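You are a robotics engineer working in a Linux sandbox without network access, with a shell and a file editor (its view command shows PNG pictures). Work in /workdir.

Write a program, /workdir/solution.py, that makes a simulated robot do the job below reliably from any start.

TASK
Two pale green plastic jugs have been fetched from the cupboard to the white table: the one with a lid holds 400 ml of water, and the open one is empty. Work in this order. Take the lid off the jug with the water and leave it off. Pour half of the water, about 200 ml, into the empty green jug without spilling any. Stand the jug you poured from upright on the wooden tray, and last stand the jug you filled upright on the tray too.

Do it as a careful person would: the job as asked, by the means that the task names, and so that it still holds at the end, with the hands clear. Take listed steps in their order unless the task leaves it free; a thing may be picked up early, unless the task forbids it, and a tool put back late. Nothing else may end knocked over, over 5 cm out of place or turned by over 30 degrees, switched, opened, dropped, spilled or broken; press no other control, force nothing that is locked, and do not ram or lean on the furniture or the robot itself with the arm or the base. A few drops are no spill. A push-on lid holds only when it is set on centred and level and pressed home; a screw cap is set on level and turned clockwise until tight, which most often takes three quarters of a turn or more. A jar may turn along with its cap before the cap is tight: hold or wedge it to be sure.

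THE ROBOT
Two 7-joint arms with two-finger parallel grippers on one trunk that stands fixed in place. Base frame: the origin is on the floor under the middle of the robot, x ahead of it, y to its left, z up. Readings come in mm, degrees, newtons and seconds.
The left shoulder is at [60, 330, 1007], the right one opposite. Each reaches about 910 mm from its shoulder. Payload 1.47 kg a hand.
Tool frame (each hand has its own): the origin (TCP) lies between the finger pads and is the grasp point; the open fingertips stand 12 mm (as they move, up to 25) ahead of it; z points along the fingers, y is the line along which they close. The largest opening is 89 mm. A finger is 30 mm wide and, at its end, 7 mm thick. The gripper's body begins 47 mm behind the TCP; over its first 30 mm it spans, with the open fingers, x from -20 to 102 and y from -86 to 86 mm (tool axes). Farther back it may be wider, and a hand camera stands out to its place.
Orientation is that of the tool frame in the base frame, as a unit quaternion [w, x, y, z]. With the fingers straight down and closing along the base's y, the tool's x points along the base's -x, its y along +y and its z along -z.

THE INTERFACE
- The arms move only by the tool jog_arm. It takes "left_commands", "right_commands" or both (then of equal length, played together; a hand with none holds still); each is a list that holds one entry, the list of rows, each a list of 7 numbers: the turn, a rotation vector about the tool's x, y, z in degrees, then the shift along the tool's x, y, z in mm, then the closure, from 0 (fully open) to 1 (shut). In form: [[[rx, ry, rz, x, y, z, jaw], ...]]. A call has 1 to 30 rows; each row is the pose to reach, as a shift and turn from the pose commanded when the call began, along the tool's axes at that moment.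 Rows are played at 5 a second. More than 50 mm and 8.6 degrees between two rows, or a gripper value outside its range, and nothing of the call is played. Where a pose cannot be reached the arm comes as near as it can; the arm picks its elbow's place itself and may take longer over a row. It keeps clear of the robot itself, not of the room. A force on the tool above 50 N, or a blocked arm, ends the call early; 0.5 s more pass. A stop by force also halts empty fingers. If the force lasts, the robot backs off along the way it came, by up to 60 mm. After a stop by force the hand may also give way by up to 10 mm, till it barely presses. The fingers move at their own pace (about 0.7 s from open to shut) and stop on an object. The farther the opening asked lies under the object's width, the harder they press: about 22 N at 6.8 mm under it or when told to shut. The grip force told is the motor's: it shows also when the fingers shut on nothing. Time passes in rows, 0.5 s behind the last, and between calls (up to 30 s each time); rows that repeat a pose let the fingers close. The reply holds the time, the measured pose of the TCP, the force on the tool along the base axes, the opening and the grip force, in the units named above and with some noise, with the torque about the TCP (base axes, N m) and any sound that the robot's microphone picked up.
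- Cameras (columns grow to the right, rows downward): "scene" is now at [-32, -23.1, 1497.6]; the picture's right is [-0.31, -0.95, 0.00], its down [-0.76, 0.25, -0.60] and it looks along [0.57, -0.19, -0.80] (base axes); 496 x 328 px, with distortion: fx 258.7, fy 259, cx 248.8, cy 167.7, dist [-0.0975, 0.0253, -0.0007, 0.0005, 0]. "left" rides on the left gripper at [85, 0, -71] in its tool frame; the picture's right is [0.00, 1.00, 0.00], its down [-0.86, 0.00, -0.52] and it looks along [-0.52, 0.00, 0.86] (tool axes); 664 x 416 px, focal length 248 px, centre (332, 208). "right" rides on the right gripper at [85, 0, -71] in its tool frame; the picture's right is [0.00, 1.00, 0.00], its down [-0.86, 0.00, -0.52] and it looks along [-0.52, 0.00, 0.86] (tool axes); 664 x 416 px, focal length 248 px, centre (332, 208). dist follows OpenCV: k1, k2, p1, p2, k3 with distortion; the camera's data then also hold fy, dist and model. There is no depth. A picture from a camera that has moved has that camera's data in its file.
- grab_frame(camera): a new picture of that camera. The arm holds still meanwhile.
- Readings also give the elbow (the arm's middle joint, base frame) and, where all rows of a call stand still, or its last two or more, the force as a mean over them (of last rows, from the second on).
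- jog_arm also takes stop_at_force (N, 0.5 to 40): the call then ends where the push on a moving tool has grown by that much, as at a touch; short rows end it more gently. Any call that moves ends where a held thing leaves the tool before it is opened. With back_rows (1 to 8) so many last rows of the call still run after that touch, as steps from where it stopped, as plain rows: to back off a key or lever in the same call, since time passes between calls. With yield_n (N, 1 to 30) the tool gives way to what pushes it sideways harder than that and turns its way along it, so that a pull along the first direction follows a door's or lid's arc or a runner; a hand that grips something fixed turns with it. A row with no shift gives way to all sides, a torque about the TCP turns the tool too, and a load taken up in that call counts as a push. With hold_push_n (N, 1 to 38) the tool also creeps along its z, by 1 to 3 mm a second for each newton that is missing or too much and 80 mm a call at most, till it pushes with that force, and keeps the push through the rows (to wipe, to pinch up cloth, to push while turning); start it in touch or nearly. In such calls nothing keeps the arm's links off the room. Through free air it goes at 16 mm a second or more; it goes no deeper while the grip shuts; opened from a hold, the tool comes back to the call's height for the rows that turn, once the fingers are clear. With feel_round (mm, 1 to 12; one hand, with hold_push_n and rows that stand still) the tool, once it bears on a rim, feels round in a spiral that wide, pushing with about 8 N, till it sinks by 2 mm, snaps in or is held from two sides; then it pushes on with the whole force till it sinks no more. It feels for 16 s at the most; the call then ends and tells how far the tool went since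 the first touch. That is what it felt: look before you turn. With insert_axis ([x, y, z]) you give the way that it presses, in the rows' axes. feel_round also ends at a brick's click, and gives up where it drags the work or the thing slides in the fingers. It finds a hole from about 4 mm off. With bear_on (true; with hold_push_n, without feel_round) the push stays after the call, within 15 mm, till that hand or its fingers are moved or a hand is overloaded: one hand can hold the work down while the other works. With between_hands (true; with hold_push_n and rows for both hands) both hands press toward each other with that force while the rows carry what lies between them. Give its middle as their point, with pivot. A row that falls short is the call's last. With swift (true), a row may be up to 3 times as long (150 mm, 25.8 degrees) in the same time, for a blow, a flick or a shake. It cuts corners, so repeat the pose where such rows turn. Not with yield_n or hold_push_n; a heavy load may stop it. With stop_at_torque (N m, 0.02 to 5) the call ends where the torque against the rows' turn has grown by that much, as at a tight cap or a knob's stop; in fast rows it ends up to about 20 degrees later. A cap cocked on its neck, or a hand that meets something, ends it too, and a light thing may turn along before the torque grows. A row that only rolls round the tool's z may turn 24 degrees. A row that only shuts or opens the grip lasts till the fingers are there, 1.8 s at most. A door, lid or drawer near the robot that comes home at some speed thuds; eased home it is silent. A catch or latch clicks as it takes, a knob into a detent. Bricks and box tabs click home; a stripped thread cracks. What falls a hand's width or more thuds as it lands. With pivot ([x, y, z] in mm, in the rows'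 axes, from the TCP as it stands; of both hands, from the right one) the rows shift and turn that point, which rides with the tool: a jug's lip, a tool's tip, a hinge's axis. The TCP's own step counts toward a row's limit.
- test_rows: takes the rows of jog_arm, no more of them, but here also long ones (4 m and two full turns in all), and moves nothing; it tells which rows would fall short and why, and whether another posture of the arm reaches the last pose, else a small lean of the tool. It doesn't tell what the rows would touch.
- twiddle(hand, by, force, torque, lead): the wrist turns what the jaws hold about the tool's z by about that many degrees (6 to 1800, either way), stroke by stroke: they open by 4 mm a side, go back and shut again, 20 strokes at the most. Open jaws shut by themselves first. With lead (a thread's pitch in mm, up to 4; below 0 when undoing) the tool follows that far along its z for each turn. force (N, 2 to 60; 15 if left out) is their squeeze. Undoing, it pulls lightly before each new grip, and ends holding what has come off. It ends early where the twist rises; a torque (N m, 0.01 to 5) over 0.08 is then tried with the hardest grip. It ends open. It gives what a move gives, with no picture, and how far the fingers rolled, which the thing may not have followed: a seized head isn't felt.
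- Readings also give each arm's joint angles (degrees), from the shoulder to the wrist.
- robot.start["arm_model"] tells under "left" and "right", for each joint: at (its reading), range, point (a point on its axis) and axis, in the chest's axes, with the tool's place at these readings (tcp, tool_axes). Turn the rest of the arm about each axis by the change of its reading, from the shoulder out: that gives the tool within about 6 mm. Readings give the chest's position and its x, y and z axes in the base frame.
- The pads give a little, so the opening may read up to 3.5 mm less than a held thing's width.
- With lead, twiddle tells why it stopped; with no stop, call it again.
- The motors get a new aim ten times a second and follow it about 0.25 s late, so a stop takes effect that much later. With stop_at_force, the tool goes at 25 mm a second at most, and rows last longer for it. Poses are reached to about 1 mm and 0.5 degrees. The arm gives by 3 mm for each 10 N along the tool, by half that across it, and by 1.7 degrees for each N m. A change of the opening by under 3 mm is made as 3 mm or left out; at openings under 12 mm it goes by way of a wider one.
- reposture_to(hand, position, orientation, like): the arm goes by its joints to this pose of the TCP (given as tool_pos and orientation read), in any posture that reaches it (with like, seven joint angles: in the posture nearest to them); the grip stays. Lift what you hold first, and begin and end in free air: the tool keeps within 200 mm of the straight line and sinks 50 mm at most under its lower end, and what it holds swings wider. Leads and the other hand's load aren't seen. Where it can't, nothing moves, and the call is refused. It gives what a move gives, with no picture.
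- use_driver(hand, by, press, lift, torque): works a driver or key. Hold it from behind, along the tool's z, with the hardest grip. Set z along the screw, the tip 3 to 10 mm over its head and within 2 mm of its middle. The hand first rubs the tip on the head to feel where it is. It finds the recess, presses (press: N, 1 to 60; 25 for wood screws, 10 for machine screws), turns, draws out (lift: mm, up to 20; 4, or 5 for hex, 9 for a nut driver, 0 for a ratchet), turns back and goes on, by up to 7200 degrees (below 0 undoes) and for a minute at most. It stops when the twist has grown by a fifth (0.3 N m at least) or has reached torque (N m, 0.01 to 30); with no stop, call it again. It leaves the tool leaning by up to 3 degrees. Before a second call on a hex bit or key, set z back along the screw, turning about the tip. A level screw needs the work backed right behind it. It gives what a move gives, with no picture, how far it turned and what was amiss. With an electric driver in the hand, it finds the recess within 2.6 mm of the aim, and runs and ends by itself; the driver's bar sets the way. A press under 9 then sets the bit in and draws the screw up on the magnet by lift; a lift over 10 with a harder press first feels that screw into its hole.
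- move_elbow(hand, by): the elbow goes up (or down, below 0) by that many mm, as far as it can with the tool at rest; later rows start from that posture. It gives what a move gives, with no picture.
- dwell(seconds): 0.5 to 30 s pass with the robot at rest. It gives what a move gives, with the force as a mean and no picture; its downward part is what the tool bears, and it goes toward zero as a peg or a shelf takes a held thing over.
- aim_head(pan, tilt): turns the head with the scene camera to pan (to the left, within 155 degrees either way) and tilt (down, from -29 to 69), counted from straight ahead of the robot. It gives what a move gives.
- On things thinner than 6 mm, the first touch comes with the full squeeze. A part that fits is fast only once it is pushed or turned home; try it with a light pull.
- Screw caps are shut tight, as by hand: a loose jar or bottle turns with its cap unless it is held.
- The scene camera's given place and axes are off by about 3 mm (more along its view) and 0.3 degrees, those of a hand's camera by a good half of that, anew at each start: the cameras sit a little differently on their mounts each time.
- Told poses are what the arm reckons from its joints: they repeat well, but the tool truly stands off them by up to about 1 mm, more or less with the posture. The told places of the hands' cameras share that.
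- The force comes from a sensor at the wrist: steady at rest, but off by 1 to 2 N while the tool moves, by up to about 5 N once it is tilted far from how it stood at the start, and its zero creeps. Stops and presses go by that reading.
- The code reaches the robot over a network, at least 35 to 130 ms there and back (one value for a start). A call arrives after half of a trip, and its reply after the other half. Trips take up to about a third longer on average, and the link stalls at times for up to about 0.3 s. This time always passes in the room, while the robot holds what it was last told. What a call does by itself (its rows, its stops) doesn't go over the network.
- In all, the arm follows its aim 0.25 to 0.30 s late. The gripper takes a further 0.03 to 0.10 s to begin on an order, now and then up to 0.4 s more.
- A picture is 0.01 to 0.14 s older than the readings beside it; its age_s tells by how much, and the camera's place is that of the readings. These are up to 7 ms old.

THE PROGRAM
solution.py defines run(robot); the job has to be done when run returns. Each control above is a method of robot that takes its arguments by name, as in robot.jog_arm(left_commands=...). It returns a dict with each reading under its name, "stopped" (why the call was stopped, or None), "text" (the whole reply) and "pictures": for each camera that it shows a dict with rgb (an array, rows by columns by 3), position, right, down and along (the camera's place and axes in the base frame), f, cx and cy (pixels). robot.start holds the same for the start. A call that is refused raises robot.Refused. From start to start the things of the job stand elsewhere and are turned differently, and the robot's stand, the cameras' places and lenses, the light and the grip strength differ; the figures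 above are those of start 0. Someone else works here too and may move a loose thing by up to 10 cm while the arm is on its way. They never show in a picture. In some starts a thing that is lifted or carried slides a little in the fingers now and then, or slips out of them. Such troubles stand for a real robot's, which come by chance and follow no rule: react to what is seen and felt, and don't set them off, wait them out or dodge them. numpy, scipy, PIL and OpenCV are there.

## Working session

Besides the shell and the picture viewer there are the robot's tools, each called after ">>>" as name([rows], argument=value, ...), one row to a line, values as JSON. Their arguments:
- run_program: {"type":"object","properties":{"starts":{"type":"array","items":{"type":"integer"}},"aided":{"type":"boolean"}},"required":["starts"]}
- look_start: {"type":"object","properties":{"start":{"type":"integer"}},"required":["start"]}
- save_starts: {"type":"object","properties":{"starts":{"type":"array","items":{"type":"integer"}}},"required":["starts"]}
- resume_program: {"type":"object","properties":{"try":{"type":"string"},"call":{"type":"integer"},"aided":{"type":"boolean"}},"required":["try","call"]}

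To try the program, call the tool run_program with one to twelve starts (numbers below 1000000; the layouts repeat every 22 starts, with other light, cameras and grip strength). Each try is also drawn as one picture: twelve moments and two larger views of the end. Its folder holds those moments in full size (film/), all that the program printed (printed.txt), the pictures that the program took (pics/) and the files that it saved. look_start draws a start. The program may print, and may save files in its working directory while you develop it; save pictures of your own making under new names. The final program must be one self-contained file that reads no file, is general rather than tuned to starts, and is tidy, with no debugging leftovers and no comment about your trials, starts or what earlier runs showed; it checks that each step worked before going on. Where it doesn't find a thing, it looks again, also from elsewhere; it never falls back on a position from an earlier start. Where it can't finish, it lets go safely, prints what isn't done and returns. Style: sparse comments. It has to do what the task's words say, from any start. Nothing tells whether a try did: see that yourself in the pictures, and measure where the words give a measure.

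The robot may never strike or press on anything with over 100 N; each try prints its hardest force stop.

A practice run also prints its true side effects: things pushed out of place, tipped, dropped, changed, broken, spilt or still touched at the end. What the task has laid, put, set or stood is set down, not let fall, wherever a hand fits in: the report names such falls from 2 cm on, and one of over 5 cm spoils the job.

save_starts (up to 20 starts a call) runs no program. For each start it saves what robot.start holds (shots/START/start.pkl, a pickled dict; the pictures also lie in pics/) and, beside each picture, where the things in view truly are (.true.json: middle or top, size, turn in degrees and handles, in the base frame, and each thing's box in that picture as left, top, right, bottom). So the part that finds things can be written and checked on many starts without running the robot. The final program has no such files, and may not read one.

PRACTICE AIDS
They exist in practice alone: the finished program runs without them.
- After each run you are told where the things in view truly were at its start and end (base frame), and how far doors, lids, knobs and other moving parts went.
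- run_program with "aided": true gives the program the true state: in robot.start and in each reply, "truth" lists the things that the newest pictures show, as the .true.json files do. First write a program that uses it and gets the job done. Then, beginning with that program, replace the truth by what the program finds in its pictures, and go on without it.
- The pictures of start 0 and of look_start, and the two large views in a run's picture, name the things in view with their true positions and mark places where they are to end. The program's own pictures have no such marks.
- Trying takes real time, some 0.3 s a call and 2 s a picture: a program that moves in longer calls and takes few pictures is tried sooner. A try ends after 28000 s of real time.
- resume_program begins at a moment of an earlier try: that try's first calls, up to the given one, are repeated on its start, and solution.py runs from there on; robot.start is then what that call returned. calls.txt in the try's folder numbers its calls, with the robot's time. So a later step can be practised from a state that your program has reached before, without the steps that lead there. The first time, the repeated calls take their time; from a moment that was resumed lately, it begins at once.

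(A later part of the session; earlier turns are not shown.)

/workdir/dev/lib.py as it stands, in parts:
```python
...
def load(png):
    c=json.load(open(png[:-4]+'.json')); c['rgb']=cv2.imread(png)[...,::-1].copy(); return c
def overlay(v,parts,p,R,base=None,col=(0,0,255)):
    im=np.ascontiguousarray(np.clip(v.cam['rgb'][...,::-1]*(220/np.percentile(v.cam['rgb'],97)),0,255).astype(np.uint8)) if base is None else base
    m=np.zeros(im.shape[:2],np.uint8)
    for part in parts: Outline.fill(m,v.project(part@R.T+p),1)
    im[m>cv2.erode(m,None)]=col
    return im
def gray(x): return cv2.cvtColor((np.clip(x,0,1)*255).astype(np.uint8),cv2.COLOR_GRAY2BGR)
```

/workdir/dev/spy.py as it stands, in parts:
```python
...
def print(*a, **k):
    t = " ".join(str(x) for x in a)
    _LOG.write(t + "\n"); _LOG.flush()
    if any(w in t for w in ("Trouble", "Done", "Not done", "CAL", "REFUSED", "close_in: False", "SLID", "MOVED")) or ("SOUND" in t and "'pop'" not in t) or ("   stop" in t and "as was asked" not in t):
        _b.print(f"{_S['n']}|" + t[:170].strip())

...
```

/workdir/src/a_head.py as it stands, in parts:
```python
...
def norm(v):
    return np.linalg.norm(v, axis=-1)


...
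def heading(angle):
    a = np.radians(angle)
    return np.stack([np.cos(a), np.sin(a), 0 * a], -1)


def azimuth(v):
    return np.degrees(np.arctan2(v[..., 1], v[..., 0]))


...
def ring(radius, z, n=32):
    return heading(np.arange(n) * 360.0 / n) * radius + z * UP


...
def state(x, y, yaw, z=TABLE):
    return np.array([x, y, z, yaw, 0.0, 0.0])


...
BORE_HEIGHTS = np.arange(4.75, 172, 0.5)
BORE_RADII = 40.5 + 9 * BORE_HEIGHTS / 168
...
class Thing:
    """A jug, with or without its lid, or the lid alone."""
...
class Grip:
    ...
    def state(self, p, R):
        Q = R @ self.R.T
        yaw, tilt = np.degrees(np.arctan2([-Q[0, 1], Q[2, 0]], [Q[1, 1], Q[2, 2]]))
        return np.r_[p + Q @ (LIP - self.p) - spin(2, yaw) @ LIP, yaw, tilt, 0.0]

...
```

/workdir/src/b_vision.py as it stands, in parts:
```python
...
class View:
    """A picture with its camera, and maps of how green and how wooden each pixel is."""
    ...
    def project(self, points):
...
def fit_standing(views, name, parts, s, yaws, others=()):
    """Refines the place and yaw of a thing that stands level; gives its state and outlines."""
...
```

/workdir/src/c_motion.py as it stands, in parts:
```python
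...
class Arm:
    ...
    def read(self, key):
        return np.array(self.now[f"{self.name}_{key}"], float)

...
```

```bash
cd /workdir; sed -n 1,300p src/e_job.py
```

```text
# ---------------------------------------------------------------- the job

class Job:
    def __init__(self, robot):
        self.robot = robot
        self.arms = [Arm(robot, name) for name in ("left", "right")]
        self.things, self.full, self.empty, self.lid = [], None, None, None
        self.tray, self.table, self.lid_green, self.tab = None, None, None, 0.0
        self.water, self.poured, self.lag = STATED_ML, 0.0, POUR_LAG

    def other(self, arm):
        return self.arms[arm is self.arms[0]]

    def other_jug(self, jug):
        return self.empty if jug is self.full else self.full

    def holder(self, thing):
        return next((arm for arm in self.arms if arm.held is thing), None)

    def on_tray(self, s, margin=0.0):
        return (np.abs((s[:3] - self.tray[:3]) @ spin(2, self.tray[3]))[:2] < TRAY_HALF - margin).all()

    def floor_under(self, thing):
        return TABLE + TRAY_FLOOR * self.on_tray(thing.s) - thing.foot

    def carries(self, arm):
        return arm.holds() and arm.held.s[2] > self.floor_under(arm.held) + 5

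    def room(self, arm, near=(), without=(), other=None):
        things = [t for t in self.things if t is not arm.held and t not in without]
        if other is None:
            partner = self.other(arm)
            other = partner.outline(load=grown(partner.load, 20) if self.carries(partner) else partner.load)
        return Room(things, self.tray, self.table, other, near)

    def park(self, *arms):
        waiting = [arm for arm in arms if arm.grip is None]
        for _ in range(3):
            waiting = [arm for arm in waiting if not arm.travel(PARKED, self.room(arm))]
        if waiting:
            raise Failure(f"the {waiting[0].name} arm found no clear way back")

    # Looking.

    def look(self, *arms, scene=True):
        views = []
        for name in [arm.name for arm in arms] + ["scene"] * scene:
            blockers = np.vstack([arm.outline()[:len(LINK_RADII) if arm.name == name else None]
                                  for arm in self.arms])
            views.append(View(self.robot.grab_frame(camera=name)["pictures"][name], blockers))
        return views

    def watch(self, arm, points, there=None):
        """Takes a free hand to where it will see the points past the other arm, clear of that one's way."""
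        worker = self.other(arm)
        room = self.room(arm, other=grown(worker.outline(np.array([worker.q, *worker.ahead]), worker.load), 30))
        n, rng = 500, arm.rng
        slope = np.radians(rng.uniform(30, 62, (n, 1)))
        along = heading(rng.uniform(0, 360, n)) * np.cos(slope) - UP * np.sin(slope)
        R = frame(along, np.cross(along, UP)) @ spin(2, rng.uniform(-40, 40, n)) @ CAMERA_AXES.T
        eyes = points.mean(0) - along * rng.uniform(330, 470, (n, 1))
        pick, q, ease = arm.postures(eyes - R @ CAMERA, R, room, 80)
        sight = sight_gap(eyes[pick][:, None], points, worker.outline(there, worker.load)).min(1)
        merit = np.minimum(ease, 1) + np.clip(sight / 60, -1, 0.5) - norm(q - arm.q) / 700
        best = np.argmax(np.where(ease > 0.7, merit, -99))
        if ease[best] <= 0.7 or not arm.travel(q[best], self.room(arm)):
            self.park(arm)

    def survey(self):
        for attempt, pan in enumerate((-8, -25, 15, -8)):
            self.robot.aim_head(pan=pan, tilt=52)
            for arm in self.arms:
                if attempt:
                    self.watch(arm, np.array([[550.0, 200.0 if arm.name == "left" else -250.0, TABLE + 80]]))
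            self.park(*self.arms * (not attempt))
            views = self.look(*self.arms)
            jugs = find_jugs(views, HANDLE_PARTS + BODY_PARTS, (560, -50), (300, 550), most=4)[:2]
            jugs = sorted(((lid_colour(views, s), s) for s, _ in jugs), key=lambda jug: jug[0])
            tray = find_tray(views)
            if len(jugs) == 2 and tray is not None and jugs[1][0] > jugs[0][0] + 0.04:
                self.empty, self.full = Thing("empty jug", jugs[0][1]), Thing("full jug", jugs[1][1], lid=True)
                self.lid = Thing("lid", self.full.s, jug=False, lid=True)
                self.things, self.tray, self.table = [self.full, self.empty], tray, Table(views, tray)
                self.lid_green = (jugs[0][0] + jugs[1][0]) / 2
                middle = (self.full.s + self.empty.s + tray) / 3
                self.robot.aim_head(pan=float(azimuth(middle)), tilt=50)
                return
        raise Failure("the two jugs and the tray were not all seen")

    def locate(self, jug, views):
        """Looks for a standing jug around where it was; tells whether it was seen with its handle."""
        others = [t for t in self.things if t is not jug]
        found = find_jugs(views, jug.parts, jug.s[:2], (140, 140), jug.s[2], others, guess=[jug.s[:3]])
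        if not found:
            return False
        s, sure = found[0]
        unmoved = norm(s[:2] - jug.s[:2]) < 10
        s[3] = jug.s[3] + wrap(s[3] - jug.s[3]) * (sure or not unmoved)
        jug.s = s
        return sure or unmoved

    def locate_tray(self, views):
        found = find_tray(views, self.tray)
        if found is None:
            return False
        riders = [t for t in self.things if t.jug and not self.holder(t) and self.on_tray(t.s)]
        shift, self.tray = found - self.tray, found
        for jug in riders * bool(norm(shift[:2]) > NUDGE):
            jug.s = jug.s + shift * [1, 1, 0, 0, 0, 0]
            self.locate(jug, views)
        return True

    def seek(self, locate, points, arms):
        """Looks until `locate` is satisfied, from other places too; gives the last views."""
        for attempt in range(4):
            views = self.look(*self.arms)
            if locate(views):
                return views
            for arm in arms:
                self.watch(arm, points + arm.rng.normal(0, 25, 3))
        raise Failure("a thing is no longer in sight")

    def check_grip(self, arm, views):
        """Follows a slide of the held jug in the fingers."""
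        others = [t for t in self.things if t is not arm.held]
        grip, support = fit_held(views, *arm.pose(), arm.grip, arm.held.parts, others)
        slid = norm(grip.p - arm.grip.p) > 3 or norm(turn_between(grip.R, arm.grip.R)) > 2.5
        if support > 0.5 and slid:
            arm.grip = grip
            arm.held.s = grip.state(*arm.aim)

    # Planning.

    def tray_places(self, jug):
        across, along = (a.ravel() for a in np.meshgrid(np.arange(-50, 51, 10), np.arange(-115, 116, 10)))
        local = np.column_stack([across, along, 0 * along])[np.abs(along) > 70]
        places = local @ spin(2, self.tray[3]).T + self.tray[:3]
        places[:, 2] = norm(np.abs(local) - [0, 100, 0]) / 400
        for other in self.things:
            if other is not jug:
                places = places[norm(places[:, :2] - other.s[:2]) > (145 if other.jug else 108)]
        return places

    def table_places(self, arm, thing):
        free = self.table.free
        cramped = np.maximum(90 - free[:, 2], 0) + np.maximum(130 - self.table.inside(free), 0)
        places = np.column_stack([free[:, :2], cramped / 150])
        for other in self.things:
            if other is not thing:
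                apart = norm(places[:, :2] - other.s[:2])
                places[:, 2] += np.maximum(170 - apart, 0) / 400
                places = places[apart > 118]
        clear = [not self.on_tray(np.r_[place[:2], 0], -60) for place in places]
        return places[(norm(places[:, :2] - arm.points[0, :2]) < 730) & np.array(clear, bool)]

    def plan_onward(self, search, jug, pour, other=None):
        """Adds the rest of the jug's way to a search: the pour if asked, and the tray."""
        arm, load = search.arm, search.grip.in_tool(jug.bulk)
        room = self.room(arm, without=[jug], other=other)
        if pour:
            search.pour(self.empty.s, room, self.room(arm, [self.empty], [jug], other), load)
        search.stand(self.tray_places(jug), TABLE + TRAY_FLOOR, room, load)
        return search

    def plan_lid(self, arm, jug, s, holder):
        """The best way to pull the lid off a jug at s and to set it on the table."""
        jugs, places, ways = [Thing("open jug", s), self.other_jug(jug)], self.table_places(arm, self.lid), []
        close_room, room = (Room(jugs, self.tray, self.table, holder, near) for near in (jugs[:1], []))
        for yaw in (self.tab, self.tab + 180):
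            search = Search.reaching(arm, Grip.on_tab(yaw), np.tile(s, (60, 1)), close_room, 25)
            search.go("pull", [moved(search.s, up=LID_PULL)], [1], close_room)
            search.stand(places, TABLE - LID_FOOT, room, search.grip.in_tool(LID_BALLS))
            ways += search.ways()
        return best_of(ways)

    def reach_handle(self, jug, states, arms):
        """Searches that take the handle of a jug at one of the states, by arm and side."""
        for arm in arms:
            room = self.room(arm, near=[jug], other=self.other(arm).outline(PARKED))
            for side in (1, -1):
                yield Search.reaching(arm, Grip.on_handle(side), states, room, max(len(states) // 3, 20))

    def plan_turn(self, jug, yaw):
        """The best way to swivel a jug on the spot."""
        ways, by = [], wrap(yaw - jug.s[3])
        for arm in self.arms:
            room = self.room(arm, near=[jug], other=self.other(arm).outline(PARKED))
            for grip in (Grip.on_bar(0.0), Grip.on_bar(180.0)):
                search = Search.reaching(arm, grip, np.tile(jug.s, (70, 1)), room, 30)
                search.select(np.repeat(np.arange(len(search.q)), 2))
                turn = np.resize([by, by - 360 * np.sign(by)], len(search.q))
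                search.cost += np.abs(turn) / 1200
                search.go("turn", [moved(search.s, yaw=turn)], [14], room, grip.in_tool(HANDLE_BALLS))
                search.leave(room)
                ways += search.ways()
        return best_of(ways)

    def plan_steadying(self, jug, way):
        """The hold for taking the lid off: that of the given way, else one by the other hand."""
        s, holds = way.keys["in"][-1], [way]
        for search in self.reach_handle(jug, np.tile(s, (50, 1)), [self.other(way.arm)]):
            for hold in search.ways():
                hold.ease, hold.cost = min(hold.ease, way.ease), way.cost + 0.2
                holds.append(hold)
        for hold in holds:
            lid = self.plan_lid(self.other(hold.arm), jug, s, hold.arm.outline(hold.tracks["in"][-1]))
            hold.ease = min(hold.ease, lid.ease) if lid else 0
            hold.cost += max(lid.cost - 0.6, 0) / 4 if lid else 0
        return best_of(holds)

    def plan_taking(self, jug, pour, turning):
        """The best way to take a jug for what is left to do with it, after a turn if asked."""
        turns = self.arms[0].rng.uniform(-180, 180, 800) if turning else np.zeros(150)
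        ways, best = [], None
        for search in self.reach_handle(jug, moved(jug.s, yaw=turns), self.arms):
            ways += self.plan_onward(search, jug, pour, self.other(search.arm).outline(PARKED)).ways(5)
        for way in sorted(ways, key=lambda way: -way.worth):
            if best and best.worth >= way.worth - 0.15 * turning:
                break
            if jug.lid:
                way = self.plan_steadying(jug, way)
            if way and turning:
                way.turn = self.plan_turn(jug, way.keys["in"][-1][3])
                way.ease = min(way.ease, way.turn.ease) if way.turn else 0
                way.cost += 0.15
            best = best_of([best, way])
        return best

    # Handling.

    def as_planned(self, way, jug, views):
        """Whether all still stands as it did when the way was planned."""
        planned = way.keys["in"][-1]
        if len(views) > 1:
            other = self.other_jug(jug)
            before = other.s
            if self.locate(other, views) and norm(other.s[:2] - before[:2]) > NUDGE:
                return False
        if not self.locate(jug, views):
            return False
        if way.grip.width == TAB_THICK:
            tab = find_tab(views[0], jug.s)
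            if abs(wrap(2 * (tab - self.tab))) > 44:
                self.tab = tab
                return False
        elif way.grip.width == HANDLE_THICK and way.arm.station == way.grip.stations[1] and not self.poured:
            water = water_in(views[0], jug)
            self.water = water if water and abs(water - STATED_ML) < 70 else self.water
        return norm(jug.s[:2] - planned[:2]) < 25 and abs(wrap(jug.s[3] - planned[3])) < 15

    def close_in(self, way, jug):
        """Brings the hand to its grip, looking at each station; False if that needs a new plan."""
        arm, grip = way.arm, way.grip
        arm.open_to(grip.opening)
        if not arm.travel(way.start, self.room(arm)):
            return False
        arm.grip, arm.station = grip, grip.stations[0]
        for following in grip.stations[1:] + [(0, 0)]:
            last = following == (0, 0)
            for _ in range(4):
                expected = jug.s
                if not self.as_planned(way, jug, self.look(arm, scene=arm.station == grip.stations[0])):
                    self.withdraw(arm)
                    return False
                if not last or norm(grip.tool(jug.s)[0] - grip.tool(expected)[0]) < 3:
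                    break
                arm.trace(grip, [moved(jug.s, *arm.station)] * 2, speed=30)
            station, arm.station = arm.station, following
            arm.trace(grip, [moved(jug.s, *station), moved(jug.s, *following)], speed=30 if last else 80)
        arm.open_to(0)
        if abs(arm.read("finger_gap") - grip.width) > 4:
            raise Failure(f"the {arm.name} hand did not get its grip")
        return True

    def withdraw(self, arm):
        """Lets go of a thing that stands, and backs away to the grip's first station."""
        grip, arm.held, arm.grip, arm.ahead = arm.grip, None, None, []
        if grip is not None:
            arm.open_to(grip.opening)
            up, back = np.subtract(grip.stations[0], arm.station)
            arm.shift(-back * arm.aim[1][:, 2], speed=50)
            arm.shift(up * UP)

    def release(self, *arms):
        for arm in arms:
            if self.carries(arm):
                self.put_on_table(arm)
            self.withdraw(arm)

    def refresh(self, jug):
        """With the hands clear, finds the jug again and notes what else has been moved."""
        self.park(*self.arms)
        free = [arm for arm in self.arms if arm.grip is None]
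        views = self.seek(lambda views: self.locate(jug, views), jug.landmarks(), free)
        self.locate_tray(views)
        self.locate(self.other_jug(jug), views)
        self.park(*self.arms)
        return views
```

```bash
cd /workdir; sed -n 300,560p src/e_job.py; cat dev/spy.py
```

```text
        return views

    def take(self, jug, pour):
        """Takes a jug by its handle, after turning it where it stands awkwardly; gives the arm."""
        turned = False
        for attempt in range(6):
            if self.holder(jug):
                return self.holder(jug)
            self.release(*self.arms)
            self.refresh(jug)
            way = self.plan_taking(jug, pour, False)
            if way is None or (way.ease < 0.7 and not turned):
                way = best_of([way, self.plan_taking(jug, pour, True)])
            if way and way.turn:
                if not self.close_in(way.turn, jug):
                    continue
                arm, (first, last) = way.turn.arm, way.turn.keys["turn"]
                arm.held, turned = jug, True
                arm.trace(arm.grip, [jug.s, moved(jug.s, yaw=last[3] - first[3] - wrap(jug.s[3] - first[3]))])
                self.withdraw(arm)
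                self.park(arm)
            if way and self.close_in(way, jug):
                way.arm.held = jug
        raise Failure(f"found no way to take the {jug.name}")

    def put_on_table(self, arm):
        thing, other = arm.held, self.other(arm)
        for attempt in range(4):
            searches = [Search.holding(arm) for _ in range(3)]
            for search in searches:
                search.stand(self.table_places(arm, thing), TABLE - thing.foot, self.room(arm), arm.load)
            way = best_of(way for search in searches for way in search.ways())
            if way:
                arm.trace(arm.grip, way.keys["to stand"], speed=80)
                return self.set_down(arm)
            if attempt and not self.carries(other):
                self.withdraw(other)
                self.park(other)
        raise Failure(f"found no place for the {thing.name}")

    def set_down(self, arm):
        """Lowers the held thing until it bears on what is under it, and lets go."""
        thing = arm.held
        floor = self.floor_under(thing)
        above = state(*thing.s[[0, 1, 3]], min(floor + 28, thing.s[2]))
        arm.trace(arm.grip, [thing.s, above], speed=70)
        for touches in range(6):
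            before = thing.s[2]
            if arm.shift((floor - 10 - before) * UP, speed=5, stop_at_force=3.0):
                raise Failure(f"nothing was felt under the {thing.name}")
            if touches and before - thing.s[2] < 1:
                break
        thing.s = state(*thing.s[[0, 1, 3]], floor)
        self.withdraw(arm)

    def bring(self, arm, pour):
        """Carries the held jug up to the other jug or over the tray, and follows if that is moved."""
        jug, helper = arm.held, self.other(arm)
        leg, *later = ("to pour", "pour") if pour else ("to stand", "down", "out")
        for attempt in range(6):
            goal = self.empty.s if pour else self.tray
            way = best_of(self.plan_onward(Search.holding(arm), jug, pour, helper.outline(PARKED)).ways())
            if way is None:
                continue
            if pour:
                points = self.empty.landmarks()
            else:
                points = box(*TRAY_HALF, TRAY_SIDE, TRAY_SIDE)[::2] @ spin(2, goal[3]).T + goal[:3]
            arm.ahead = [q for name in (leg, *later) for q in way.tracks[name]]
            self.watch(helper, points, way.tracks[leg][-1])
            keys = [*way.keys[leg], *way.keys[later[0]]]
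            if not arm.can_follow(*arm.grip.tool(between(keys, [6] * len(keys)))):
                continue
            arm.trace(arm.grip, way.keys[leg], speed=70)
            arm.ahead = arm.ahead[len(way.tracks[leg]) - 1:]
            locate = (lambda views: self.locate(self.empty, views)) if pour else self.locate_tray
            self.check_grip(arm, self.seek(locate, points, [helper]))
            if norm((self.empty.s if pour else self.tray)[:2] - goal[:2]) < NUDGE:
                return
        self.release(arm)
        raise Failure(f"found no way to carry the {jug.name}")

    # The steps.

    def covered(self):
        """Looks where the lid is; gives the jug that it is on, or None."""
        jugs = [self.full, self.empty]
        views = self.look(*self.arms) if self.holder(self.full) else self.refresh(self.full)
        for jug in jugs:
            jug.lid = bool(lid_colour(views, jug.s) > self.lid_green)
            if jug.lid:
                return jug
        place = find_lid(views, self.lid.s, jugs)
        if place is not None:
            self.lid.s = state(*place[:2], 0.0, TABLE - LID_FOOT)
            self.things = jugs + [self.lid]
        return None

    def pull_lid(self, jug):
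        """One hand holds the jug down by its handle while the other pulls the lid up by its tab."""
        holder = self.take(jug, pour=jug is self.full)
        arm = self.other(holder)
        for attempt in range(3):
            way = self.plan_lid(arm, jug, jug.s, holder.outline())
            if way and self.close_in(way, jug):
                break
        else:
            raise Failure("found no way to the lid")
        arm.held, self.lid.s, jug.lid = self.lid, jug.s, False
        before = arm.downward()
        if not arm.shift(LID_PULL * UP, speed=7) or arm.downward() - before > 6:
            arm.trace(arm.grip, [self.lid.s, jug.s], speed=10)
            self.withdraw(arm)
            raise Failure("the lid did not come off")

    def take_lid_off(self):
        if not self.holder(self.lid):
            jug = self.full if self.full.lid else self.covered()
            if jug is None:
                return
            self.pull_lid(jug)
        arm, holder = self.holder(self.lid), self.holder(self.full)
        self.put_on_table(arm)
        self.things = [self.full, self.empty, self.lid]
        self.release(*[self.other(arm)] * (not holder))
        self.park(arm)
        if self.covered():
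            raise Failure("the lid is still on a jug")
        if holder and holder.held:
            way = best_of(self.plan_onward(Search.holding(holder), self.full, True).ways())
            if way is None or way.ease < 0.7:
                self.withdraw(holder)

    def tip(self, arm, tilt, rate):
        jug = arm.held
        path = pouring(self.empty.s, jug.s[3], np.linspace(jug.s[4], tilt, 40))
        if not arm.glide(*arm.grip.tool(path), speed=50, rate=rate):
            raise Failure("the jug met something while it was tilted")

    def gauge(self, arm, expected):
        """The water in the jug being filled; a surprising reading has to be seen from two places."""
        readings, helper = [expected], self.other(arm)

        def agreed(views):
            ml = self.locate(self.empty, views) and water_in(views[self.arms.index(helper)], self.empty)
            like = [earlier for earlier in readings if ml and abs(ml - earlier) < 32]
            if ml:
                readings.append(np.mean([ml] + like))
            return bool(like)

        self.seek(agreed, self.empty.landmarks(), [helper])
        return readings[-1]

    def pour_half(self):
        """Pours in stages; the level after each tells how much more tilt the water needs than in theory."""
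        arm = self.take(self.full, pour=True)
        wanted = (self.water + STATED_ML) / 4
        dry = min(tilt_leaving(self.water) - 6, 54)
        self.bring(arm, pour=True)
        for ml in (0.65 * wanted, wanted, wanted, wanted):
            if self.poured > ml - 14:
                continue
            self.tip(arm, dry, 10)
            before = self.empty.s
            self.check_grip(arm, self.seek(lambda views: self.locate(self.empty, views),
                                           self.empty.landmarks(), [self.other(arm)]))
            if norm(self.empty.s[:2] - before[:2]) > NUDGE:
                raise Failure("the jug to be filled was moved")
            tilt = min(tilt_leaving(self.water - ml) + self.lag, POUR_PATH[-1, 0])
            self.tip(arm, dry, 10)
            self.tip(arm, tilt_leaving(self.water - self.poured), 4)
            self.tip(arm, tilt, 1.2)
            self.robot.dwell(seconds=7)
            self.tip(arm, dry, 6)
            self.poured = self.gauge(arm, ml)
            self.lag = tilt - tilt_leaving(self.water - self.poured)
        self.tip(arm, 0, 10)
        print(f"Poured about {self.poured:.0f} ml of {self.water:.0f} ml.")
        if self.poured < wanted - 30:
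            raise Failure("too little water ran out")

    def stand_on_tray(self, jug):
        if self.holder(jug) or not self.on_tray(jug.s, 50):
            arm = self.take(jug, pour=False)
            self.bring(arm, pour=False)
            self.set_down(arm)
        self.refresh(jug)
        if not self.on_tray(jug.s, 50):
            raise Failure(f"the {jug.name} is not on the tray")

    # When a step has failed.

    def level(self, arm):
        """Brings a tilted jug upright again, clear of whatever stands there now."""
        search = Search.holding(arm)
        n, rng = search.branch(), arm.rng
        dry = moved(search.s, up=10.0)
        dry[:, 4] = np.minimum(dry[:, 4], 50)
        goal = dry * [1, 1, 0, 1, 0, 0] + np.c_[rng.normal(0, 70, (n, 2)), TABLE + rng.uniform(CARRY, 220, n),
                                                np.zeros((n, 3))]
        search.cost += norm(goal[:, :3] - dry[:, :3]) / 1000
        search.go("level", [dry, goal], [1, 8], self.room(arm), arm.load)
        way = best_of(search.ways())
        if way is None:
            return self.tip(arm, 0, 10)
        arm.trace(arm.grip, way.keys["level"], speed=50, rate=10)

    def recover(self):
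        """Levels a tilted jug, and frees each hand that carries nothing."""
        for arm in self.arms:
            thing = arm.held
            if not self.carries(arm):
                if thing is not None:
                    thing.s = state(*thing.s[[0, 1, 3]], self.floor_under(thing))
                self.withdraw(arm)
            elif thing.s[4] > 5:
                self.level(arm)

    def let_go(self):
        self.release(*self.arms)
        self.park(*self.arms)


def attempt(robot, action):
    try:
        action()
        return True
    except (Failure, robot.Refused) as error:
        print(f"Trouble: {error}")
        return False


def run(robot):
    job = Job(robot)
    steps = [("find the jugs and the tray", job.survey),
             ("take the lid off", job.take_lid_off),
             ("pour half of the water", job.pour_half),
             ("stand the jug poured from on the tray", lambda: job.stand_on_tray(job.full)),
             ("stand the filled jug on the tray", lambda: job.stand_on_tray(job.empty))]
    for i, (_, step) in enumerate(steps):
        for _ in range(4):
            if attempt(robot, step):
                break
            attempt(robot, job.recover)
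        else:
            attempt(robot, job.let_go)
            print("Not done: " + "; ".join(name for name, _ in steps[i:]) + ".")
            return
    print("Done.")


# ======== DEV ========
import functools, time as _t
np.set_printoptions(precision=1, suppress=True, linewidth=200)
_S = {"truth": [], "clock": 0, "n": 0, "notes": []}
import builtins as _b
_LOG = open("log.txt", "w")
def print(*a, **k):
    t = " ".join(str(x) for x in a)
    _LOG.write(t + "\n"); _LOG.flush()
    if any(w in t for w in ("Trouble", "Done", "Not done", "CAL", "REFUSED", "close_in: False", "SLID", "MOVED")) or ("SOUND" in t and "'pop'" not in t) or ("   stop" in t and "as was asked" not in t):
        _b.print(f"{_S['n']}|" + t[:170].strip())

class _Spy:
    def __init__(s, r): s._r = r; s.start = r.start; s.Refused = r.Refused
    def __getattr__(s, name):
        f = getattr(s._r, name)
        def g(**kw):
            _S["n"] += 1
            try: out = f(**kw)
            except s.Refused as e:
                print("   REFUSED", name, str(e)[:200]); raise
            _S["clock"] = out.get("clock", _S["clock"])
            if out.get("truth"): _S["truth"] = out["truth"]
            if out.get("stopped"): print("   stop", _S["n"], name, out["stopped"][:150], out.get("left_contact_force"), out.get("right_contact_force"))
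            if name == "reposture_to":
                d = np.array(out[kw["hand"] + "_joint angles"]) - kw["like"]
                if np.abs(d).max() > 4: print("   repost", _S["n"], kw["hand"], np.array(kw["like"]), "off", d)
            snd = {k: v for k, v in out.items() if ("sound" in k or "heard" in k or "micro" in k) and v}
            if snd: print("   SOUND", _S["n"], snd)
            return out
        return g

def _tr(thing):
    J = [t for t in _S["truth"] if t["name"] == ("jug" if thing.jug else "jug lid")]
    if not J: return ""
    p, Q = pose_of(thing.s); c = p + Q @ ([19.5, 0, 86.5] if thing.jug else [0, 0, 172.5])
    t = min(J, key=lambda t: norm(np.array(t["centre"]) - c))
    return f"err {c - t['centre']} yaw {wrap(thing.s[3] - t['yaw'] + 90):.0f} tilt {t['tilt']}"

def _wrap(cls, name, show):
    f = getattr(cls, name)
    @functools.wraps(f)
    def g(self, *a, **k):
        out = f(self, *a, **k)
        print(f"[{_S['n']} {_S['clock']:.0f}s] {name}:", show(self, out, *a, **k), flush=True)
        return out
    setattr(cls, name, g)

def _d(w): return "None" if w is None else f"{w.arm.name[0]}{int(np.sign(w.grip.R[1,2])):+d} e{w.ease:.2f} c{w.cost:.2f} {list(w.keys)} yaw {wrap(w.keys['in'][-1][3]):.0f}"
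def _tt(j):
    t = [t for t in _S["truth"] if t["name"] == "tray"]
    return f"err {j.tray[:2] - t[0]['top'][:2]} {wrap(j.tray[3] - t[0]['yaw'] - 90):.0f}" if t else ""
_wrap(Job, "survey", lambda j, o: (j.full.s[[0, 1, 3]], _tr(j.full), j.empty.s[[0, 1, 3]], _tr(j.empty), j.tray[[0, 1, 3]], _tt(j), len(j.table.free)))
_wrap(Job, "locate", lambda j, o, jug, v: f"{jug.name} {o} {len(v)}v {jug.s[[0, 1, 3]]} {_tr(jug)}")
_wrap(Job, "locate_tray", lambda j, o, v: f"{o} {j.tray[[0, 1, 3]]} {_tt(j)}")
_wrap(Job, "plan_taking", lambda j, o, jug, p, t: f"{jug.name} turning {t} {_d(o)} turn {_d(o.turn) if o else None}")
_wrap(Job, "close_in", lambda j, o, w, jug: f"{o} {_d(w)} gap {w.arm.read('finger_gap')} {w.arm.read('gripper_force')} F {w.arm.read('contact_force')}")
_wrap(Job, "check_grip", lambda j, o, a, v: ("SLID " if norm(a.grip.p[1:] * [np.sign(a.grip.p[1]), 1] - [11.1, 116.5]) > 9 else "") + f"{a.grip.p} {_S['fit']} {a.held.s} {_tr(a.held)}")
_wrap(Job, "set_down", lambda j, o, a: "")
_wrap(Job, "tip", lambda j, o, a, t, r: f"{t:.1f} poured {j.poured:.0f} of {j.water:.0f} lag {j.lag:.1f} q {a.q}")
_wrap(Job, "watch", lambda j, o, a, *r: f"{a.name} {a.pose()[0]}")
_wrap(Arm, "downward", lambda a, o: f"{a.name} {o:.2f} z {a.held.s[2] if a.held else 0:.1f}")
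_fh = fit_held
def fit_held(views, p, R, grip, *a):
    g, sup = _fh(views, p, R, grip, *a); _S["fit"] = f"fit {g.p - grip.p} {turn_between(grip.R, g.R)} sup {sup:.2f}"; return g, sup
_fl = find_lid
def find_lid(v, n, j):
    o = _fl(v, n, j); print(f"   lid at {o} expected {n[:2]}"); return o
_ft = find_tab
def find_tab(v, s):
    o = _ft(v, s); print(f"   tab {o}"); return o
_lc = lid_colour
def lid_colour(v, s):
    o = _lc(v, s); print(f"   lid_colour {o:.2f}"); return o
_wi = water_in
def water_in(v, jug):
    o = _wi(v, jug); print(f"   water_in {jug.name} {o and round(o)} from {norm(v.eye - jug.s[:3]):.0f}"); return o
_ap = Job.as_planned
def _ap2(j, way, jug, views):
    o = _ap(j, way, jug, views)
    if o and jug is j.empty and way.grip.width == HANDLE_THICK and way.arm.station == way.grip.stations[1]:
        print(f"   CAL filled jug holds {_wi(views[0], jug) or 0:.0f}; poured {j.poured:.0f}; water {j.water:.0f}; lag {j.lag:.1f}")
    return o
Job.as_planned = _ap2
_run = run
def run(robot):
    _run(_Spy(robot))
```

```bash
cd /workdir; ls runs/030_start51 runs/030_start51/pics | head -80; grep -n -i "water_in\|CAL\|tip:" runs/030_start51/log.txt
```

```text
runs/030_start51:
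calls.txt
film
film.png
log.txt
pics
printed.txt
solution.py

runs/030_start51/pics:
000_left.json
000_left.png
000_right.json
000_right.png
000_scene.json
000_scene.png
010_left.json
010_left.png
011_right.json
011_right.png
012_scene.json
012_scene.png
014_left.json
014_left.png
015_right.json
015_right.png
016_scene.json
016_scene.png
020_right.json
020_right.png
021_scene.json
021_scene.png
023_right.json
023_right.png
039_left.json
039_left.png
040_scene.json
040_scene.png
042_left.json
042_left.png
045_left.json
045_left.png
052_right.json
052_right.png
053_scene.json
053_scene.png
055_right.json
055_right.png
080_left.json
080_left.png
081_right.json
081_right.png
082_scene.json
082_scene.png
092_left.json
092_left.png
093_right.json
093_right.png
094_scene.json
094_scene.png
096_left.json
096_left.png
097_right.json
097_right.png
098_scene.json
098_scene.png
107_left.json
107_left.png
108_right.json
108_right.png
109_scene.json
109_scene.png
111_left.json
111_left.png
112_right.json
112_right.png
113_scene.json
113_scene.png
121_left.json
121_left.png
20:   water_in full jug 409 from 289
43:[78 153s] tip: 54.0 poured 0 of 409 lag 1.9 q [-36.9  83.5 104.4 147.6  39.  -38.9 -53.5]
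46:[82 156s] tip: 54.0 poured 0 of 409 lag 1.9 q [-36.9  83.4 104.4 147.4  39.  -38.8 -53.6]
47:[83 159s] tip: 61.2 poured 0 of 409 lag 1.9 q [-39.9  85.3 105.4 146.1  41.7 -33.9 -51.2]
48:[85 166s] tip: 68.7 poured 0 of 409 lag 1.9 q [-42.8  86.8 106.1 144.5  44.4 -28.6 -48.6]
49:[87 177s] tip: 54.0 poured 0 of 409 lag 1.9 q [-37.1  83.4 104.1 147.5  38.5 -38.4 -53. ]
51:   water_in empty jug 129 from 510
52:[91 180s] tip: 54.0 poured 130 of 409 lag 2.0 q [-37.1  83.4 104.1 147.5  38.5 -38.4 -53. ]
55:[95 182s] tip: 54.0 poured 130 of 409 lag 2.0 q [-37.1  83.4 104.1 147.5  38.5 -38.4 -53. ]
56:[96 186s] tip: 66.8 poured 130 of 409 lag 2.0 q [-42.4  86.  105.9 145.1  43.6 -29.6 -49.1]
57:[97 191s] tip: 72.0 poured 130 of 409 lag 2.0 q [-43.8  87.9 106.7 143.6  47.1 -27.  -49. ]
58:[99 203s] tip: 54.0 poured 130 of 409 lag 2.0 q [-37.3  83.2 104.  147.6  38.3 -38.1 -52.5]
60:   water_in empty jug 205 from 510
61:[103 210s] tip: 0.0 poured 204 of 409 lag 1.9 q [  1.1  66.9  77.7 145.5  22.  -76.8 -66.7]
80:   CAL filled jug holds 0; poured 204; water 409; lag 1.9
```

```bash
cd /workdir; sed -n 60,100p runs/030_start51/log.txt; ls runs/030_start51/pics | grep png | tail -22
```

```text
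   water_in empty jug 205 from 510
[103 210s] tip: 0.0 poured 204 of 409 lag 1.9 q [  1.1  66.9  77.7 145.5  22.  -76.8 -66.7]
Poured about 204 ml of 409 ml.
[104 214s] watch: right [ 700.3 -349.9  973.2]
[112 225s] locate_tray: True [ 769. -114.    0.] err [-1.  3.] 0
[112 225s] check_grip: [ 93.   -7.6 113. ] fit [ 0.   0.5 -0.5] [0.  0.5 0. ] sup 0.94 [ 789.     2.   799.  -179.1   -0.     0. ] err [-0.5 -3.3  6.5] yaw -1 tilt 0
   stop 115 jog_arm stopped in row 8 (left hand): the force on the tool changed by as much as was asked; the commanded pose now lies on the row's line, as far along as th [-1.1, 0.4, -1.4] [0.8, 1.9, -3.5]
   stop 116 jog_arm stopped in row 5 (left hand): the force on the tool changed by as much as was asked; the commanded pose now lies on the row's line, as far along as th [-1.2, -0.2, 0.2] [0.8, 1.9, -3.5]
[119 241s] set_down: 
[126 253s] locate: full jug True 3v [ 786.1    5.5 -179. ] err [-3.4  2.1 -0.5] yaw 1 tilt 0
[126 253s] locate_tray: True [ 769. -114.    0.] err [-1.  3.] 0
[126 253s] locate: empty jug True 3v [521.5 -14.  126.5] err [-3.1  3.7 -0.5] yaw 0 tilt 0
[129 253s] locate: empty jug True 3v [521.5 -14.5 126. ] err [-3.   3.3 -0.5] yaw 0 tilt 0
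[129 253s] locate_tray: True [ 768. -113.    0.] err [-2.  4.] 0
[129 253s] locate: full jug True 3v [ 786.1    5.5 -179. ] err [-3.4  2.1 -0.5] yaw 1 tilt 0
[129 253s] plan_taking: empty jug turning False l-1 e1.00 c0.18 ['in', 'to stand', 'down', 'out'] yaw 126 turn None
   repost 132 left [ 36.6   1.8  -0.4 114.8 -33.9  87.  123.1] off [-19.8   0.3  20.1  -0.2  -0.6   0.5   0.3]
[135 265s] locate: full jug False 2v [ 795.6    0.5 -185. ] err [ 6.2 -0.8 -0.5] yaw -5 tilt 0
[135 265s] locate: empty jug True 2v [524.  -20.5 126. ] err [-0.5 -2.7 -0.5] yaw 0 tilt 0
[137 268s] locate: empty jug True 1v [523.  -20.5 124.5] err [-1.  -2.4 -0.5] yaw -2 tilt 0
   CAL filled jug holds 0; poured 204; water 409; lag 1.9
[139 270s] locate: empty jug True 1v [523.  -19.5 124. ] err [-0.9 -1.3 -0.5] yaw -2 tilt 0
[141 274s] close_in: True l-1 e1.00 c0.18 ['in', 'to stand', 'down', 'out'] yaw 126 gap 8.7 28.5 F [0.6 2.  1.2]
   repost 142 right [-36.1  -1.5   6.6 108.4  45.   84.   18.4] off [ 5.4  0.1 -5.4 -0.1 -0.2  0.  -0. ]
[144 282s] watch: right [ 625.7 -349.5  891.8]
[152 292s] locate_tray: True [ 771.  -118.5    0.5] err [ 1.  -1.5] 0
[152 292s] check_grip: [ 93.    6.1 111.5] fit [ 0. -5. -5.] [0. 0. 0.] sup 0.88 [ 763.2 -209.3  804.   104.8    0.     0. ] err [-3.8 -1.4  5.5] yaw 1 tilt 0
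   stop 155 jog_arm stopped in row 9 (left hand): the force on the tool changed by as much as was asked; the commanded pose now lies on the row's line, as far along as th [0.6, 0.7, -1.1] [0.5, 2.5, -3.8]
   stop 156 jog_arm stopped in row 6 (left hand): the force on the tool changed by as much as was asked; the commanded pose now lies on the row's line, as far along as th [0.4, 0.8, 0.7] [0.4, 2.6, -3.8]
[159 309s] set_down: 
[167 322s] locate: empty jug True 3v [ 765.2 -207.3  105.5] err [-2.   2.5 -0.5] yaw 2 tilt 0
[167 322s] locate_tray: True [ 767.5 -113.5    0.5] err [-2.5  3.5] 0
[167 322s] locate: full jug True 3v [ 786.1    5.5 -180. ] err [-3.4  2.5 -0.5] yaw 0 tilt 0
Done.
121_left.png
122_right.png
123_scene.png
132_left.png
133_right.png
134_scene.png
148_left.png
149_right.png
150_scene.png
151_left.png
152_right.png
153_scene.png
158_left.png
159_scene.png
161_left.png
163_left.png
175_left.png
176_right.png
177_scene.png
191_left.png
192_right.png
193_scene.png
```

View /workdir/runs/030_start51/pics/161_left.png

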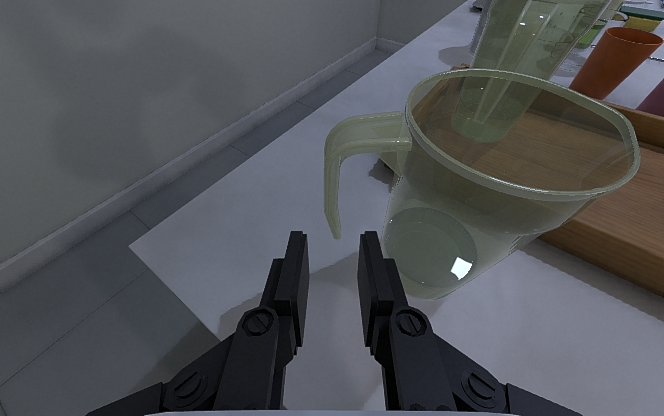

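```bash
cd /workdir; cat dev/lib.py; cat dev/level.py
```

```text
import pickle, json, time, sys, os, glob
exec(''.join(open(f).read() for f in sorted(glob.glob('src/*.py'))))
np.set_printoptions(precision=1,suppress=True,linewidth=190)
class R0:
    def __init__(s,i): s.start=pickle.load(open(f'shots/{i}/start.pkl','rb'))
def truth(i):
    T=json.load(open(f'shots/{i}/pics/000_scene.true.json'))['things']
    J=sorted([state(*(np.array(t['centre'])-19.5*heading(t['yaw']-90))[:2],wrap(t['yaw']-90)) for t in T if t['name']=='jug'],key=lambda s:s[1])
    tr=[t for t in T if t['name']=='tray'][0]
    return J[0],J[1],state(*tr['top'][:2],wrap(tr['yaw']+90))
def setq(arm,q):
    p,R=arm.chain(np.array([q],float))[:2]
    arm.now=dict(arm.now); arm.now[arm.name+'_joint angles']=list(q); arm.now[arm.name+'_tool_pos']=p[0]
    arm.now[arm.name+'_orientation']=np.roll(Rotation.from_matrix(R[0]).as_quat(),1); arm.aim=arm.pose()
def load(png):
    c=json.load(open(png[:-4]+'.json')); c['rgb']=cv2.imread(png)[...,::-1].copy(); return c
def overlay(v,parts,p,R,base=None,col=(0,0,255)):
    im=np.ascontiguousarray(np.clip(v.cam['rgb'][...,::-1]*(220/np.percentile(v.cam['rgb'],97)),0,255).astype(np.uint8)) if base is None else base
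    m=np.zeros(im.shape[:2],np.uint8)
    for part in parts: Outline.fill(m,v.project(part@R.T+p),1)
    im[m>cv2.erode(m,None)]=col
    return im
def gray(x): return cv2.cvtColor((np.clip(x,0,1)*255).astype(np.uint8),cv2.COLOR_GRAY2BGR)
exec(open('dev/lib.py').read())
import re
def vol(h): z=np.arange(4.5,h,0.1); return (np.pi*(40.5+9*z/168)**2).sum()*0.1/1000
def profile(v,p,R=np.eye(3),hs=np.arange(15,100,0.5)):
    rgb=cv2.GaussianBlur(v.cam['rgb'].astype(np.float32),(0,0),0.7); L=np.log(rgb+8)
    out=[]
    for h in hs:
        r=40.5+9*h/168
        def samp(rr):
            uv=v.project(ring(rr,h,120)@R.T+p).astype(np.float32)[None]
            return cv2.remap(L,uv,None,cv2.INTER_LINEAR)[0], cv2.remap(v.clear,uv,None,cv2.INTER_LINEAR)[0]>0.9
        (a,ok),(b,ok2)=samp(r-1.5),samp(r+1.5)
        d=np.clip(b-a,-0.12,0.12)[ok&ok2]
        out.append((d[:,0]-d[:,2]*0.7).mean() if len(d)>20 else 0)
    return hs,np.array(out)
def shots(run):
    res=[]; seen=set()
    locs=[(m[1],np.array(m[2].split(),float)) for m in re.finditer(r'locate: (\w+) jug True 1v \[([^\]]*)\]',open(run+'/log.txt').read())]
    for f in sorted(glob.glob(run+'/pics/*_[lr]*.png')):
        c=json.load(open(f[:-4]+'.json')); eye=np.array(c['position']); al=np.array(c['along'])
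        if not (TABLE+200<eye[2]<TABLE+275): continue
        for name,s in locs:
            for side in (1,-1):
                for back in (75,32):
                    p,R=Grip.on_handle(side).tool(moved(state(*s),back=back))
                    if norm(p+R@CAMERA-eye)<12 and f not in seen: seen.add(f); res.append((f,name,state(*s),back))
    return res
if __name__=='__main__':
  ims=[]
  for run in sys.argv[1:]:
    out=[]
    for f,name,s,back in shots(run):
        v=View(load(f)); parts=HANDLE_PARTS+BODY_PARTS
        best=max([fit_standing([v],'plastic',parts+l,s,[s[3]]) for l in ([[],LID_PARTS] if name=='full' else [[]])],key=lambda x:x[1])
        p=best[3][0]; hs,sc=profile(v,p); h=hs[sc.argmax()]
        out.append(f"{name[0]}{back}:{vol(h):.0f}({sc.max()*1000:.0f})")
        if back==75:
            im=overlay(v,[],p,np.eye(3)); 
            for u in v.project(ring(40.5+9*h/168,h,24)+p): cv2.circle(im,tuple(np.rint(u).astype(int).tolist()),1,(0,0,255),-1)
            u=np.clip(v.project(p+50*UP),[110,110],[554,306]).astype(int); im=cv2.resize(im[u[1]-110:u[1]+110,u[0]-110:u[0]+110],(320,320)); cv2.putText(im,run[-7:]+' '+out[-1],(3,15),0,0.5,(0,255,255)); ims.append(im)
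    cal=re.search(r'CAL.*',open(run+'/log.txt').read())
    print(run[5:],*out,cal[0][20:] if cal else '')
  ims=ims[:16]; ims+=[ims[0]*0]*(-len(ims)%4)
  cv2.imwrite('dev/o.png',np.vstack([np.hstack(ims[k:k+4]) for k in range(0,len(ims),4)]))
```

```bash
cd /workdir; cat > dev/w51.py <<'E'
exec(open('dev/lib.py').read())
v=View(load('runs/030_start51/pics/161_left.png'))
jug=Thing('e',state(523,-20.5,124.5))
p=fit_standing([v],'plastic',jug.parts,jug.s,jug.s[3:4])[3][0]; print(p)
view=v
distance = norm(p - view.eye)
p = p - 0.005 * distance * heading(azimuth(p - view.eye))
shade = np.log(cv2.GaussianBlur(view.cam["rgb"].astype(np.float32), (0, 0), 0.7) + 8)
shade = shade[..., 0] - 0.7 * shade[..., 2]
rims = [view.project(np.array([ring(r + side * 1.5 * distance / view.cam["f"], z, 120) for r, z in zip(BORE_RADII, BORE_HEIGHTS)]) + p).astype(np.float32) for side in (-1, 1)]
(inner, outer), clear = ([cv2.remap(image, uv, None, cv2.INTER_LINEAR) for uv in rims] for image in (shade, view.clear))
seen = np.minimum(*clear) > 0.9
edge = (np.clip((outer - inner) / 0.08, -1, 1) * seen).sum(1) / np.maximum(seen.sum(1), 60)
np.set_printoptions(precision=2)
print(np.c_[BORE_HEIGHTS,edge,seen.sum(1)][20:120:3])
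cv2.imwrite('dev/o.png',np.vstack([overlay(v,jug.parts,p,np.eye(3)),gray(v.clear)]))
E
python3 dev/w51.py
```

```text
[528.  -17.  710.8]
[[ 14.75  -0.    91.  ]
 [ 16.25   0.02  92.  ]
 [ 17.75   0.04  92.  ]
 [ 19.25   0.06  92.  ]
 [ 20.75   0.07  93.  ]
 [ 22.25   0.09  94.  ]
 [ 23.75   0.09  95.  ]
 [ 25.25   0.09  95.  ]
 [ 26.75   0.06  95.  ]
 [ 28.25   0.06  97.  ]
 [ 29.75   0.06  97.  ]
 [ 31.25   0.06  98.  ]
 [ 32.75   0.07  99.  ]
 [ 34.25   0.08 100.  ]
 [ 35.75   0.07 100.  ]
 [ 37.25   0.1  101.  ]
 [ 38.75   0.1  104.  ]
 [ 40.25   0.09 106.  ]
 [ 41.75   0.06 109.  ]
 [ 43.25   0.03 110.  ]
 [ 44.75   0.01 113.  ]
 [ 46.25  -0.01 115.  ]
 [ 47.75  -0.03 115.  ]
 [ 49.25  -0.05 116.  ]
 [ 50.75  -0.06 118.  ]
 [ 52.25  -0.08 118.  ]
 [ 53.75  -0.08 118.  ]
 [ 55.25  -0.08 120.  ]
 [ 56.75  -0.08 120.  ]
 [ 58.25  -0.07 120.  ]
 [ 59.75  -0.07 120.  ]
 [ 61.25  -0.05 120.  ]
 [ 62.75  -0.04 120.  ]
 [ 64.25  -0.03 120.  ]]
```

View /workdir/dev/o.png

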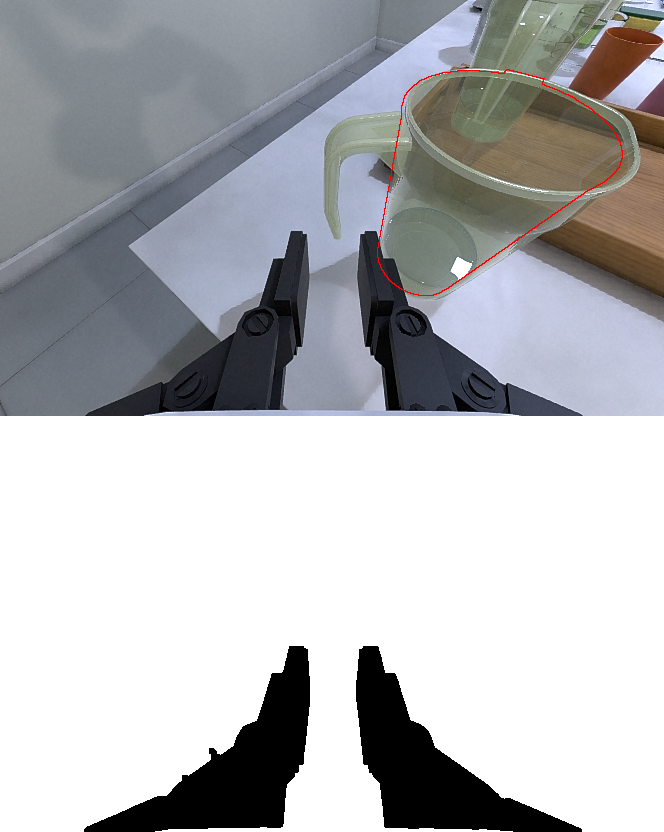

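```bash
cd /workdir; for d in runs/029* runs/030*; do echo $d $(grep water_in $d/log.txt | sed 's/   water_in //; s/ jug//; s/ from /@/' | tr '\n' ';') $(grep -o "holds [0-9]*" $d/log.txt); done
```

```text
runs/029_start40 full 403@290;empty None@529;empty 118@508;empty 191@508; holds 194
runs/030_start43 full 406@290;empty 124@793;empty 202@793; holds 200
runs/030_start44 full 409@290;empty 137@493;empty 202@494; holds 202
runs/030_start45 full 418@290;full 400@290;empty 146@533;empty 197@532; holds 188
runs/030_start46 full 412@291;empty 129@459;empty 205@459; holds 200
runs/030_start47 full 403@290;empty 146@514;empty 188@514; holds 177
runs/030_start48 full 403@291;empty None@450;empty 143@449;empty 205@450; holds 197
runs/030_start49 full 400@290;empty 143@516;empty 214@516; holds 202
runs/030_start50 full 403@290;empty 143@521;empty 200@521; holds 194
runs/030_start51 full 409@289;empty 129@510;empty 205@510; holds 0
runs/030_start52 full 412@289;full 400@290;empty 146@476;empty 205@476; holds 191
runs/030_start57 full 403@291;full 397@291;empty 124@480;empty 197@480; holds 194
runs/030_start65 full 409@291;empty 135@794;empty 194@794; holds 191
```

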